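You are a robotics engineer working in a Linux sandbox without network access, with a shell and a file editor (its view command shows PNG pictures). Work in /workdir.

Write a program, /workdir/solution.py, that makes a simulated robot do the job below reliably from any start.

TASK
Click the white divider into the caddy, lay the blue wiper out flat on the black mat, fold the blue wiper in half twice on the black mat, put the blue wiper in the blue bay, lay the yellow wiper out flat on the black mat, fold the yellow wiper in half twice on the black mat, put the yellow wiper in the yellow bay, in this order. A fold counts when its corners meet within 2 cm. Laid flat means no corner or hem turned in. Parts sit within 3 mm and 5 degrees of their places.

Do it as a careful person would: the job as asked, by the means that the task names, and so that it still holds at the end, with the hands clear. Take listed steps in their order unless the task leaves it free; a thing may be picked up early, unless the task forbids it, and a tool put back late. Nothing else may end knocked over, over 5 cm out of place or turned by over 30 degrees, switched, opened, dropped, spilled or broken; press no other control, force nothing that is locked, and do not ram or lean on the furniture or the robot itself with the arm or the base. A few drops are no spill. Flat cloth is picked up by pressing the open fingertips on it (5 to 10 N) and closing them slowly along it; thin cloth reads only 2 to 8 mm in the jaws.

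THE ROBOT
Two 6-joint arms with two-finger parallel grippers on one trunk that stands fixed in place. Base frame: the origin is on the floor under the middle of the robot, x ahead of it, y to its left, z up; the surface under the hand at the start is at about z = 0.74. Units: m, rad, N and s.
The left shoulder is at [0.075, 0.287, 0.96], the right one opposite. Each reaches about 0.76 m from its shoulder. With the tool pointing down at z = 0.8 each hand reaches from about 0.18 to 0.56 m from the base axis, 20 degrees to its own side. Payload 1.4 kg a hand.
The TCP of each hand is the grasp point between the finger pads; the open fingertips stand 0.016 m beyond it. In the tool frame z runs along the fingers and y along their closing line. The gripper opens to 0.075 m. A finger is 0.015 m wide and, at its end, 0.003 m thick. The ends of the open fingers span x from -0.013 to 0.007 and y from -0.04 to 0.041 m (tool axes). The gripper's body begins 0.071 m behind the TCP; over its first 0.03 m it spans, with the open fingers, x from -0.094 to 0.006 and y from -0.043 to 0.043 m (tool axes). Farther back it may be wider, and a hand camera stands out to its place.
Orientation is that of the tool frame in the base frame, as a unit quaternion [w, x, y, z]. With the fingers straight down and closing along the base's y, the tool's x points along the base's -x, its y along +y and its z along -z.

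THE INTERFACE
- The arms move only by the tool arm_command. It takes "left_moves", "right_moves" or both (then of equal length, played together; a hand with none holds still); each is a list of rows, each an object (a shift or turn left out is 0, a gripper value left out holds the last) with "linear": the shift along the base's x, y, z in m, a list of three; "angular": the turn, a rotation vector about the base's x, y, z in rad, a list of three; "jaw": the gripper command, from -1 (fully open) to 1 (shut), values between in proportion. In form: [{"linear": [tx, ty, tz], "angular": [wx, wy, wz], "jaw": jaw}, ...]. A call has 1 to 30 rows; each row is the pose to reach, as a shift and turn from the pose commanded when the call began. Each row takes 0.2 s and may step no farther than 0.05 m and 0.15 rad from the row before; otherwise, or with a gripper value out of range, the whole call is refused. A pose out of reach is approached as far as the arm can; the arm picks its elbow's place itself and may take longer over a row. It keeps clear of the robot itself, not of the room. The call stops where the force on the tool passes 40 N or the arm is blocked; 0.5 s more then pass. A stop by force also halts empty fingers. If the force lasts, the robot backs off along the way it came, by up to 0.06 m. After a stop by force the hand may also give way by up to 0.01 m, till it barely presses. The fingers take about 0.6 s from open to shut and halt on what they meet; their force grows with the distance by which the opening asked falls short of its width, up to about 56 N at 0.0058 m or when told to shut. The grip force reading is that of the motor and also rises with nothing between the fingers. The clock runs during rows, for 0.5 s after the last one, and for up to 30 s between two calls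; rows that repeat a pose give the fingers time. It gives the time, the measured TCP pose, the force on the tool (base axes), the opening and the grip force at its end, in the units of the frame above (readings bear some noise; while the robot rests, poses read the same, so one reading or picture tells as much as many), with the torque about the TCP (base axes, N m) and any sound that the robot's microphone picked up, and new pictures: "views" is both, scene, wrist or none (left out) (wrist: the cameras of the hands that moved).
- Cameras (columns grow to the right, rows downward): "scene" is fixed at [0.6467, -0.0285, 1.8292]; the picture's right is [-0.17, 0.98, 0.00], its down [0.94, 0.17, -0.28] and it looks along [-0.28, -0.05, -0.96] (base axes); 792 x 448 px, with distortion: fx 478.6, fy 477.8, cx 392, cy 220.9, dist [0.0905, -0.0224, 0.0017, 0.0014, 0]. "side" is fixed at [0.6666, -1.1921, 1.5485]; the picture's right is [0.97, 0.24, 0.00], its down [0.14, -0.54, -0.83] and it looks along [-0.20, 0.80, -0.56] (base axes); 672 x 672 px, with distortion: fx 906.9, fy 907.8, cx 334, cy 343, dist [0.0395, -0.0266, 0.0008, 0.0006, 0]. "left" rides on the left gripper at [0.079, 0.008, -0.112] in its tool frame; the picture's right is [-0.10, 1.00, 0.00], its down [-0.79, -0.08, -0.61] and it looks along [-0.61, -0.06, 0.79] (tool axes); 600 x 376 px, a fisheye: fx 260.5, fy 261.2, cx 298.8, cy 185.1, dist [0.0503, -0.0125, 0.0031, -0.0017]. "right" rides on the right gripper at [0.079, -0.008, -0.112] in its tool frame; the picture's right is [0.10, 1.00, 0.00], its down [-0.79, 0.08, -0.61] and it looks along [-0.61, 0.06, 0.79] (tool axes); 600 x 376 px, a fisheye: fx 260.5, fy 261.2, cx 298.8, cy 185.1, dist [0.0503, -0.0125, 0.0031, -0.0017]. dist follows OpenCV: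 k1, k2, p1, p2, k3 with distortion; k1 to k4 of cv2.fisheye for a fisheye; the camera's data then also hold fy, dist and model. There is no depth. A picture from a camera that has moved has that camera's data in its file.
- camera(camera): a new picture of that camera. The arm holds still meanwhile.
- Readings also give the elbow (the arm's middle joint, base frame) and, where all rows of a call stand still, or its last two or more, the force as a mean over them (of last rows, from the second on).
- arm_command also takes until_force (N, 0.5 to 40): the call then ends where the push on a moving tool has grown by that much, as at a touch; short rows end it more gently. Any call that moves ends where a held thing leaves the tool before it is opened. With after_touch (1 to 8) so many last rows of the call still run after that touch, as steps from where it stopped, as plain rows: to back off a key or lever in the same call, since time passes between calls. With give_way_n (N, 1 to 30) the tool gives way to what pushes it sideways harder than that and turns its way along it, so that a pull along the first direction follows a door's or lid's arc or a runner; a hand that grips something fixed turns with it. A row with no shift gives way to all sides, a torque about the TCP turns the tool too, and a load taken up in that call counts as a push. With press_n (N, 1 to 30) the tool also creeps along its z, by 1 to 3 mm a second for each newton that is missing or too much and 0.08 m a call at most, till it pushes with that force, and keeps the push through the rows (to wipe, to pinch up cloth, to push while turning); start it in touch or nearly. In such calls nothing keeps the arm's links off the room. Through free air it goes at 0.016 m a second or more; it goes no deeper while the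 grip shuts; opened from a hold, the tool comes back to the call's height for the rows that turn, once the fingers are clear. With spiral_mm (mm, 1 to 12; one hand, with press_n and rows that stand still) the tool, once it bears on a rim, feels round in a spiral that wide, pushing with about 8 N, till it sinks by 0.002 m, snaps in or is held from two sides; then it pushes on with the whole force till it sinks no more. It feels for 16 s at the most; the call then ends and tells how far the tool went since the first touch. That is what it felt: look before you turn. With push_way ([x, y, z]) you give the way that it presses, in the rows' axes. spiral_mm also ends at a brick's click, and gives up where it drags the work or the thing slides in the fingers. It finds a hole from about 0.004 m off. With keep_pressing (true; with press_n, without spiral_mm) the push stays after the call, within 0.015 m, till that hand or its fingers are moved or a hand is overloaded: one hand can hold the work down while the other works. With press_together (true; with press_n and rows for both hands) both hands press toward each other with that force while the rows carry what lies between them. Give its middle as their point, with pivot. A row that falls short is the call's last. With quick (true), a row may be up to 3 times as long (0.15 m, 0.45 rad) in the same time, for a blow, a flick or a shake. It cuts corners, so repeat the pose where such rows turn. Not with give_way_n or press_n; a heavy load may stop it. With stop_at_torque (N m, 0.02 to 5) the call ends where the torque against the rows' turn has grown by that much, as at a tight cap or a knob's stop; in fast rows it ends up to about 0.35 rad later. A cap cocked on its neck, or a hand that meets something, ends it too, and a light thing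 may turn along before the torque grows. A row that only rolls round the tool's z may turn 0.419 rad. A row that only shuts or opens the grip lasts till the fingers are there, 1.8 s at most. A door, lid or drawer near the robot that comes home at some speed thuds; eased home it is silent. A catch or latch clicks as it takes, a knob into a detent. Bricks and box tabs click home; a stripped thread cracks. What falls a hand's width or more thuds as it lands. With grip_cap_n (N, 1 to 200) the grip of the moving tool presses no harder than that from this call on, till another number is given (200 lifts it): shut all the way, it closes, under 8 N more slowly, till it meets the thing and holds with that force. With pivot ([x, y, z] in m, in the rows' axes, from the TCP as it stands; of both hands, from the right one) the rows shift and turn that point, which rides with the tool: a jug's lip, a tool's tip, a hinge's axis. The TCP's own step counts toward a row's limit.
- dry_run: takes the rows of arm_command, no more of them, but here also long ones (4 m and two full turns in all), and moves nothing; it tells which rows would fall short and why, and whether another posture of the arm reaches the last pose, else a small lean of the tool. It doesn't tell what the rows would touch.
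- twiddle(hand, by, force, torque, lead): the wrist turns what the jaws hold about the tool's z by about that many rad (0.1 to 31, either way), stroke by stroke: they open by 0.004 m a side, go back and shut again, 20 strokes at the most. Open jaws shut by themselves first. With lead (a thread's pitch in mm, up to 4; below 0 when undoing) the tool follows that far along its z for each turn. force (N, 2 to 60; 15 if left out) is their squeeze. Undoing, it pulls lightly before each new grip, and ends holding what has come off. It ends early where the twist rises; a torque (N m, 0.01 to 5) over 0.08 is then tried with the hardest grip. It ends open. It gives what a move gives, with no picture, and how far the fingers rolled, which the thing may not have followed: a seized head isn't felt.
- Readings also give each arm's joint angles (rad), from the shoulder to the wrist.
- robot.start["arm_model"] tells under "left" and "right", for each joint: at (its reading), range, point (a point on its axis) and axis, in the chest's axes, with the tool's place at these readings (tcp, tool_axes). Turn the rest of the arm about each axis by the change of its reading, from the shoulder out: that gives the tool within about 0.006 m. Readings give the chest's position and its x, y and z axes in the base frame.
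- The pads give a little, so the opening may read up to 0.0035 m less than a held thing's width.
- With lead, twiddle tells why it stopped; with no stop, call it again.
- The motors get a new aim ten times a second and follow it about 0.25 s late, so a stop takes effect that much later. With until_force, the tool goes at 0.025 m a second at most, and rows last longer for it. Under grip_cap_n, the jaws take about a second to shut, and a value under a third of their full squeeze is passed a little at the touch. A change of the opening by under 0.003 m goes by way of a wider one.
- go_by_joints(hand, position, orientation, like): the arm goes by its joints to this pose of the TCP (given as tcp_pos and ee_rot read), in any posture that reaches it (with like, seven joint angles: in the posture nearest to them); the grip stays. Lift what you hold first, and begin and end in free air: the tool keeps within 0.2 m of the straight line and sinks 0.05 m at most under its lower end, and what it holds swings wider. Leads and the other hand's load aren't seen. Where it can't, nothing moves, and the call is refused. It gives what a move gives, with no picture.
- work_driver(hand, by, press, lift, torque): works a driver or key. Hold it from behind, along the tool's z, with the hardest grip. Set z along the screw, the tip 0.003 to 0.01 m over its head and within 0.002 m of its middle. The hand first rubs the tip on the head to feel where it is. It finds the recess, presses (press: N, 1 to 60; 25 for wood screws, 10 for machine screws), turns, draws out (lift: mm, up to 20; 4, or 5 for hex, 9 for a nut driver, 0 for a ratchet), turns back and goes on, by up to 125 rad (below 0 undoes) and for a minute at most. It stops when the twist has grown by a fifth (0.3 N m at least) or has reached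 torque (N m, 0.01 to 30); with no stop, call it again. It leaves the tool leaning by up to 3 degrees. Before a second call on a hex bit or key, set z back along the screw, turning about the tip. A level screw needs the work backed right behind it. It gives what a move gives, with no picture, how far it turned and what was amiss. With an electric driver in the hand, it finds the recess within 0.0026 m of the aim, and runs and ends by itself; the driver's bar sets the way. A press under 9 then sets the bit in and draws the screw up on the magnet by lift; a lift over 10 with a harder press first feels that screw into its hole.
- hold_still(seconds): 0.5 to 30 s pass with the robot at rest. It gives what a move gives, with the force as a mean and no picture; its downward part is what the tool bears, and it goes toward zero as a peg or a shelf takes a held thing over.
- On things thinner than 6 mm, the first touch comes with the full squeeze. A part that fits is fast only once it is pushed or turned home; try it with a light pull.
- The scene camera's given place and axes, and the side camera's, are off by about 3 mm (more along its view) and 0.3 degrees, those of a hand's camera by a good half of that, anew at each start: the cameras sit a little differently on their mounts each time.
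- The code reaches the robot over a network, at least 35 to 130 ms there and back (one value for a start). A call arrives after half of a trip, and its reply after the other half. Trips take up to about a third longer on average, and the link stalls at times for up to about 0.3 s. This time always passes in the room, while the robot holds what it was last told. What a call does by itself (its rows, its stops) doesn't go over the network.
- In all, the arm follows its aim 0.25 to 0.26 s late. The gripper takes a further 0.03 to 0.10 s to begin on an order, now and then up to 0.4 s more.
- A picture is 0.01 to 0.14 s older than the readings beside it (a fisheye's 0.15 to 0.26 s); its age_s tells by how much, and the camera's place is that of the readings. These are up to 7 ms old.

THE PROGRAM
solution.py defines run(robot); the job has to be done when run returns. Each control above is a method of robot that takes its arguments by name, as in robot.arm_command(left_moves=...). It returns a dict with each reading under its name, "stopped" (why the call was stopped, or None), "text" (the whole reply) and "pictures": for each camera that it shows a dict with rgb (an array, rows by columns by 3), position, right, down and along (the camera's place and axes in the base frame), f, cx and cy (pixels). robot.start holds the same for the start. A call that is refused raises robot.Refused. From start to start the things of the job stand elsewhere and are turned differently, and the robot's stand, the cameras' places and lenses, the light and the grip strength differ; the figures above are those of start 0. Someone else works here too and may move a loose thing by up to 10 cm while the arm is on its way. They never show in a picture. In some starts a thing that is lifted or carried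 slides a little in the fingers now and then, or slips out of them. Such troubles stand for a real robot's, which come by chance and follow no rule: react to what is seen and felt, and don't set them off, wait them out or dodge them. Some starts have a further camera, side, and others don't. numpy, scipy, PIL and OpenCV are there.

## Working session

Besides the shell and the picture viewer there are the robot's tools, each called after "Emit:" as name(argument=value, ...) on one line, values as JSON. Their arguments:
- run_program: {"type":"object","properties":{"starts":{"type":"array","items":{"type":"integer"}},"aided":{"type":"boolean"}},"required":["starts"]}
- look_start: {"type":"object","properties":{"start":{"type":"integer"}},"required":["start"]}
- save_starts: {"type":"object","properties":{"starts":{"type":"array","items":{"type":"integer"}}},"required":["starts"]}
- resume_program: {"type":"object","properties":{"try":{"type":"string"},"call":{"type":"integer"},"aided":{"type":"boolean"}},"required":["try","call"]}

Start 0 reads:
t: 0.0
left_tcp_pos: [0.2598, 0.083, 1.0157]
left_ee_rot: [-0.001, 0.002, 1.0, -0.003]
left_force: [-0.5, -0.1, 0.1]
left_ft_torque: [-0.02, 0.03, 0.02]
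left_finger_gap: 0.075
left_grasp_force: 0.0
left_joint angles: [0.724, 0.216, 0.0, 1.442, 1.482, 1.567, 0.723]
left_elbow: [0.1173, 0.2476, 1.2198]
right_tcp_pos: [0.2373, -0.491, 0.9593]
right_ee_rot: [-0.001, 0.001, 1.0, -0.003]
right_force: [-0.5, 0.8, 0.3]
right_ft_torque: [0.0, 0.02, 0.04]
right_finger_gap: 0.0751
right_grasp_force: 0.0
right_joint angles: [-0.709, 0.077, 0.0, 1.829, 1.232, 1.578, -0.707]
right_elbow: [0.0928, -0.3266, 1.2209]
chest position: [0.0001, 0.0001, 0.96]
chest axes: [[1.0, 0.0, 0.0], [0.0, 1.0, 0.0], [0.0, 0.0, 1.0]]
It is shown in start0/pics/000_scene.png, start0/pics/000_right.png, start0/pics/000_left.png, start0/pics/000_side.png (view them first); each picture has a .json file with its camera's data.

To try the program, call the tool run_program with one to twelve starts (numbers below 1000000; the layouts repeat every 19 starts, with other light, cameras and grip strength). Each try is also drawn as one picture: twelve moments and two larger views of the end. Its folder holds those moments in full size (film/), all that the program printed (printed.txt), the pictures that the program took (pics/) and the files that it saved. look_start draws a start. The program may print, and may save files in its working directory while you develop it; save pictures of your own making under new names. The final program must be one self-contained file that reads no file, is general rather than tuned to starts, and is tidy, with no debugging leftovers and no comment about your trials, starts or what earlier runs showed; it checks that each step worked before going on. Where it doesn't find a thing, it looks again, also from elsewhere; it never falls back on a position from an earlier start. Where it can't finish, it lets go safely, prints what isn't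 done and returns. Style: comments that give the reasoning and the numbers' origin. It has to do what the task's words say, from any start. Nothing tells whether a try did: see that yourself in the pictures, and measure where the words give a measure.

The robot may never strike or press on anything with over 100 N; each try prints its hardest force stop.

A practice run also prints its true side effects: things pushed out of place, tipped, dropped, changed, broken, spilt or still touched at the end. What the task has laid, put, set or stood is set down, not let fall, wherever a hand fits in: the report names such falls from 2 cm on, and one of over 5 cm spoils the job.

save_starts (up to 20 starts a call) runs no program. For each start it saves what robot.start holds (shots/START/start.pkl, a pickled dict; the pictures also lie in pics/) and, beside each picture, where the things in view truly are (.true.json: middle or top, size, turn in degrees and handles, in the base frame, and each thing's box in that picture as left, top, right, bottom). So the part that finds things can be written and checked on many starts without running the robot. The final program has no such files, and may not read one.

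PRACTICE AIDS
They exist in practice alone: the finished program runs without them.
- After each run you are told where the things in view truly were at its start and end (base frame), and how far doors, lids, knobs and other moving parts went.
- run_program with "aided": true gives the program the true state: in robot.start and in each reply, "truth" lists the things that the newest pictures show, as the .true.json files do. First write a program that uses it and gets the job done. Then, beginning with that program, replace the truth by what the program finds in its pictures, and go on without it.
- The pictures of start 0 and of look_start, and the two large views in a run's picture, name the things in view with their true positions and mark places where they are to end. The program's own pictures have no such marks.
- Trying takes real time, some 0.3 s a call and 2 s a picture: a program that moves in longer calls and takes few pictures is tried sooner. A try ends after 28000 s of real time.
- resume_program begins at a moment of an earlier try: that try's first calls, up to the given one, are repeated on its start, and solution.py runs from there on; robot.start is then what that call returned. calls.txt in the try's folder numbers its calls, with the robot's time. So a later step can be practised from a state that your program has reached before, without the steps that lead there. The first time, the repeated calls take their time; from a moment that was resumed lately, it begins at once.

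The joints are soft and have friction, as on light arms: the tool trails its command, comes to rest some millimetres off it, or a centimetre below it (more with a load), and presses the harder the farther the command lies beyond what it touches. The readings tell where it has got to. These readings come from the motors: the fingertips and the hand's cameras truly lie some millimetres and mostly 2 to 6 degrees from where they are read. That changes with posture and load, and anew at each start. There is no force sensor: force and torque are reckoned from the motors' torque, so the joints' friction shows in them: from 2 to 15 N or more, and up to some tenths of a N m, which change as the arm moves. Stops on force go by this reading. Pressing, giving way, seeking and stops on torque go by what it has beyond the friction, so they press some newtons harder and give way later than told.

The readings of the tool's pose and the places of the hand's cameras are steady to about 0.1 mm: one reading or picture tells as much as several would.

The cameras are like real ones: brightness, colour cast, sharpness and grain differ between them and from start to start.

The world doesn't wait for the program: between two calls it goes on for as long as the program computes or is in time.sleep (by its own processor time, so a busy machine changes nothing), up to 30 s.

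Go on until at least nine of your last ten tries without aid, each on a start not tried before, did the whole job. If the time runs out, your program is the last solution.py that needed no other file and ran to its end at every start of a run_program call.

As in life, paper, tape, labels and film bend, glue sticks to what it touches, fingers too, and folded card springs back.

```bash
cd /workdir; ls -laR . | head -50; nproc; free -g; python3 -V; cat start0/pics/*.json
```

```text
.:
total 16
drwxr-xr-x  4 agent agent 4096 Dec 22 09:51 .
drwxr-xr-x 22 root  root  4096 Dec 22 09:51 ..
drwxr-xr-x  2 agent agent 4096 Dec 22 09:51 pics
drwxr-xr-x  3 agent agent 4096 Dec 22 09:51 start0

./pics:
total 8
drwxr-xr-x 2 agent agent 4096 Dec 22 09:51 .
drwxr-xr-x 4 agent agent 4096 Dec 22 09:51 ..

./start0:
total 12
drwxr-xr-x 3 agent agent 4096 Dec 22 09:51 .
drwxr-xr-x 4 agent agent 4096 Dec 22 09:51 ..
drwxr-xr-x 2 agent agent 4096 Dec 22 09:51 pics

./start0/pics:
total 1484
drwxr-xr-x 2 agent agent   4096 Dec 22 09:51 .
drwxr-xr-x 3 agent agent   4096 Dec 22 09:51 ..
-rw-r--r-- 1 agent agent    275 Jan  1  1970 000_left.json
-rw-r--r-- 1 agent agent 282478 Jan  1  1970 000_left.png
-rw-r--r-- 1 agent agent    276 Jan  1  1970 000_right.json
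-rw-r--r-- 1 agent agent 264582 Jan  1  1970 000_right.png
-rw-r--r-- 1 agent agent    276 Jan  1  1970 000_scene.json
-rw-r--r-- 1 agent agent 430448 Jan  1  1970 000_scene.png
-rw-r--r-- 1 agent agent    276 Jan  1  1970 000_side.json
-rw-r--r-- 1 agent agent 510972 Jan  1  1970 000_side.png
2
               total        used        free      shared  buff/cache   available
Mem:               3           0           3           0           0           3
Swap:              0           0           0
Python 3.13.15
{"position": [0.181, 0.0917, 1.1283], "right": [0.0989, 0.9951, -0.003], "down": [0.7872, -0.0765, 0.6119], "along": [0.6087, -0.0629, -0.7909], "f": 260.5, "cx": 298.8, "cy": 185.1, "fy": 261.2, "dist": [0.0503, -0.0125, 0.0031, -0.0017], "model": "fisheye", "age_s": 0.212}{"position": [0.1589, -0.4967, 1.0715], "right": [-0.0974, 0.9952, -0.0058], "down": [0.7879, 0.0807, 0.6105], "along": [0.6081, 0.0549, -0.792], "f": 260.5, "cx": 298.8, "cy": 185.1, "fy": 261.2, "dist": [0.0503, -0.0125, 0.0031, -0.0017], "model": "fisheye", "age_s": 0.163}{"position": [0.6467, -0.0285, 1.8292], "right": [-0.1733, 0.9849, 0.0], "down": [0.9447, 0.1662, -0.2826], "along": [-0.2783, -0.049, -0.9592], "f": 478.6, "cx": 392.0, "cy": 220.9, "fy": 477.8, "dist": [0.0905, -0.0224, 0.0017, 0.0014, 0], "model": "radial", "age_s": 0.089}{"position": [0.6666, -1.1921, 1.5485], "right": [0.9703, 0.2418, 0.0], "down": [0.1353, -0.5429, -0.8289], "along": [-0.2004, 0.8043, -0.5595], "f": 906.9, "cx": 334.0, "cy": 343.0, "fy": 907.8, "dist": [0.0395, -0.0266, 0.0008, 0.0006, 0], "model": "radial", "age_s": 0.083}
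```

View /workdir/start0/pics/000_scene.png

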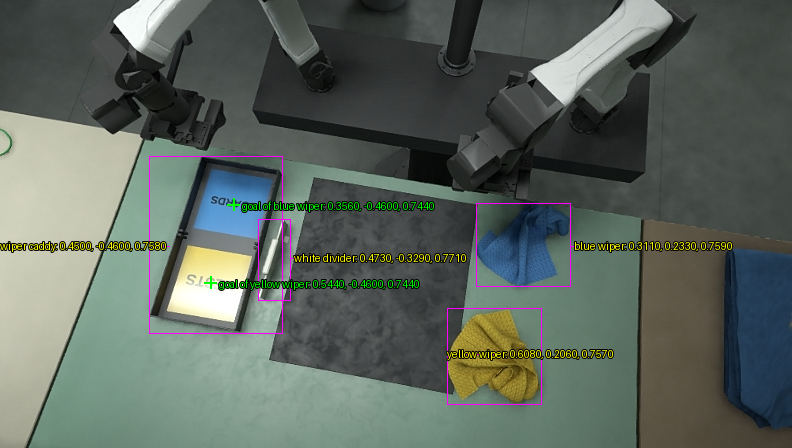

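View /workdir/start0/pics/000_right.png

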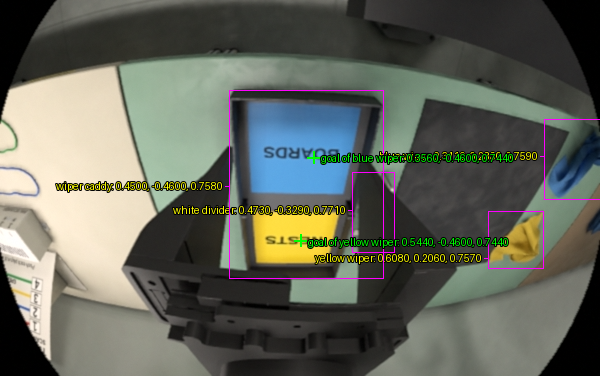

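View /workdir/start0/pics/000_left.png

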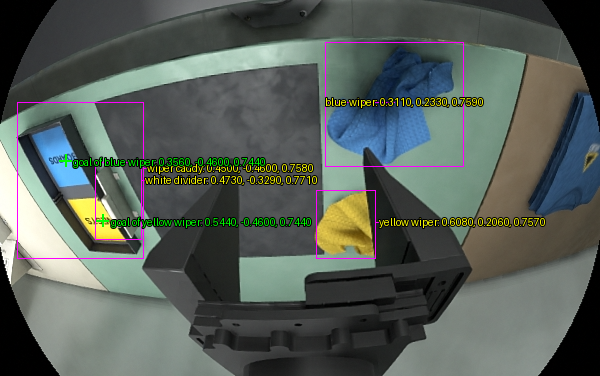

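View /workdir/start0/pics/000_side.png

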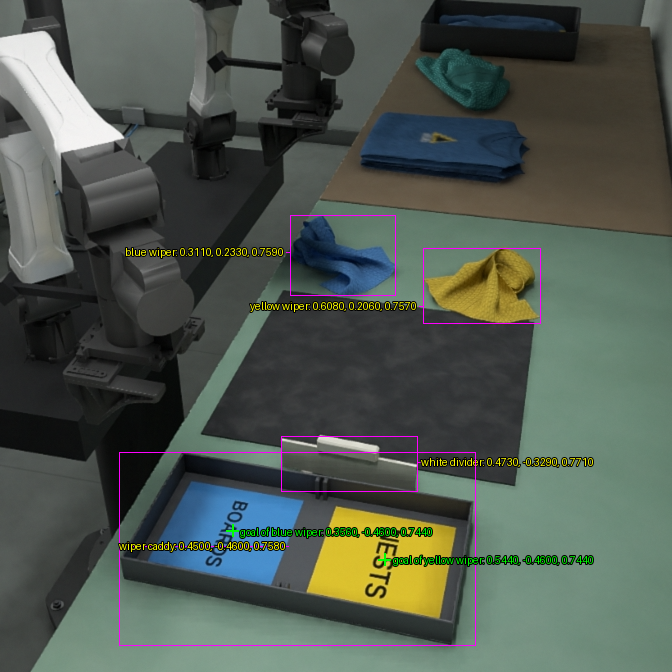

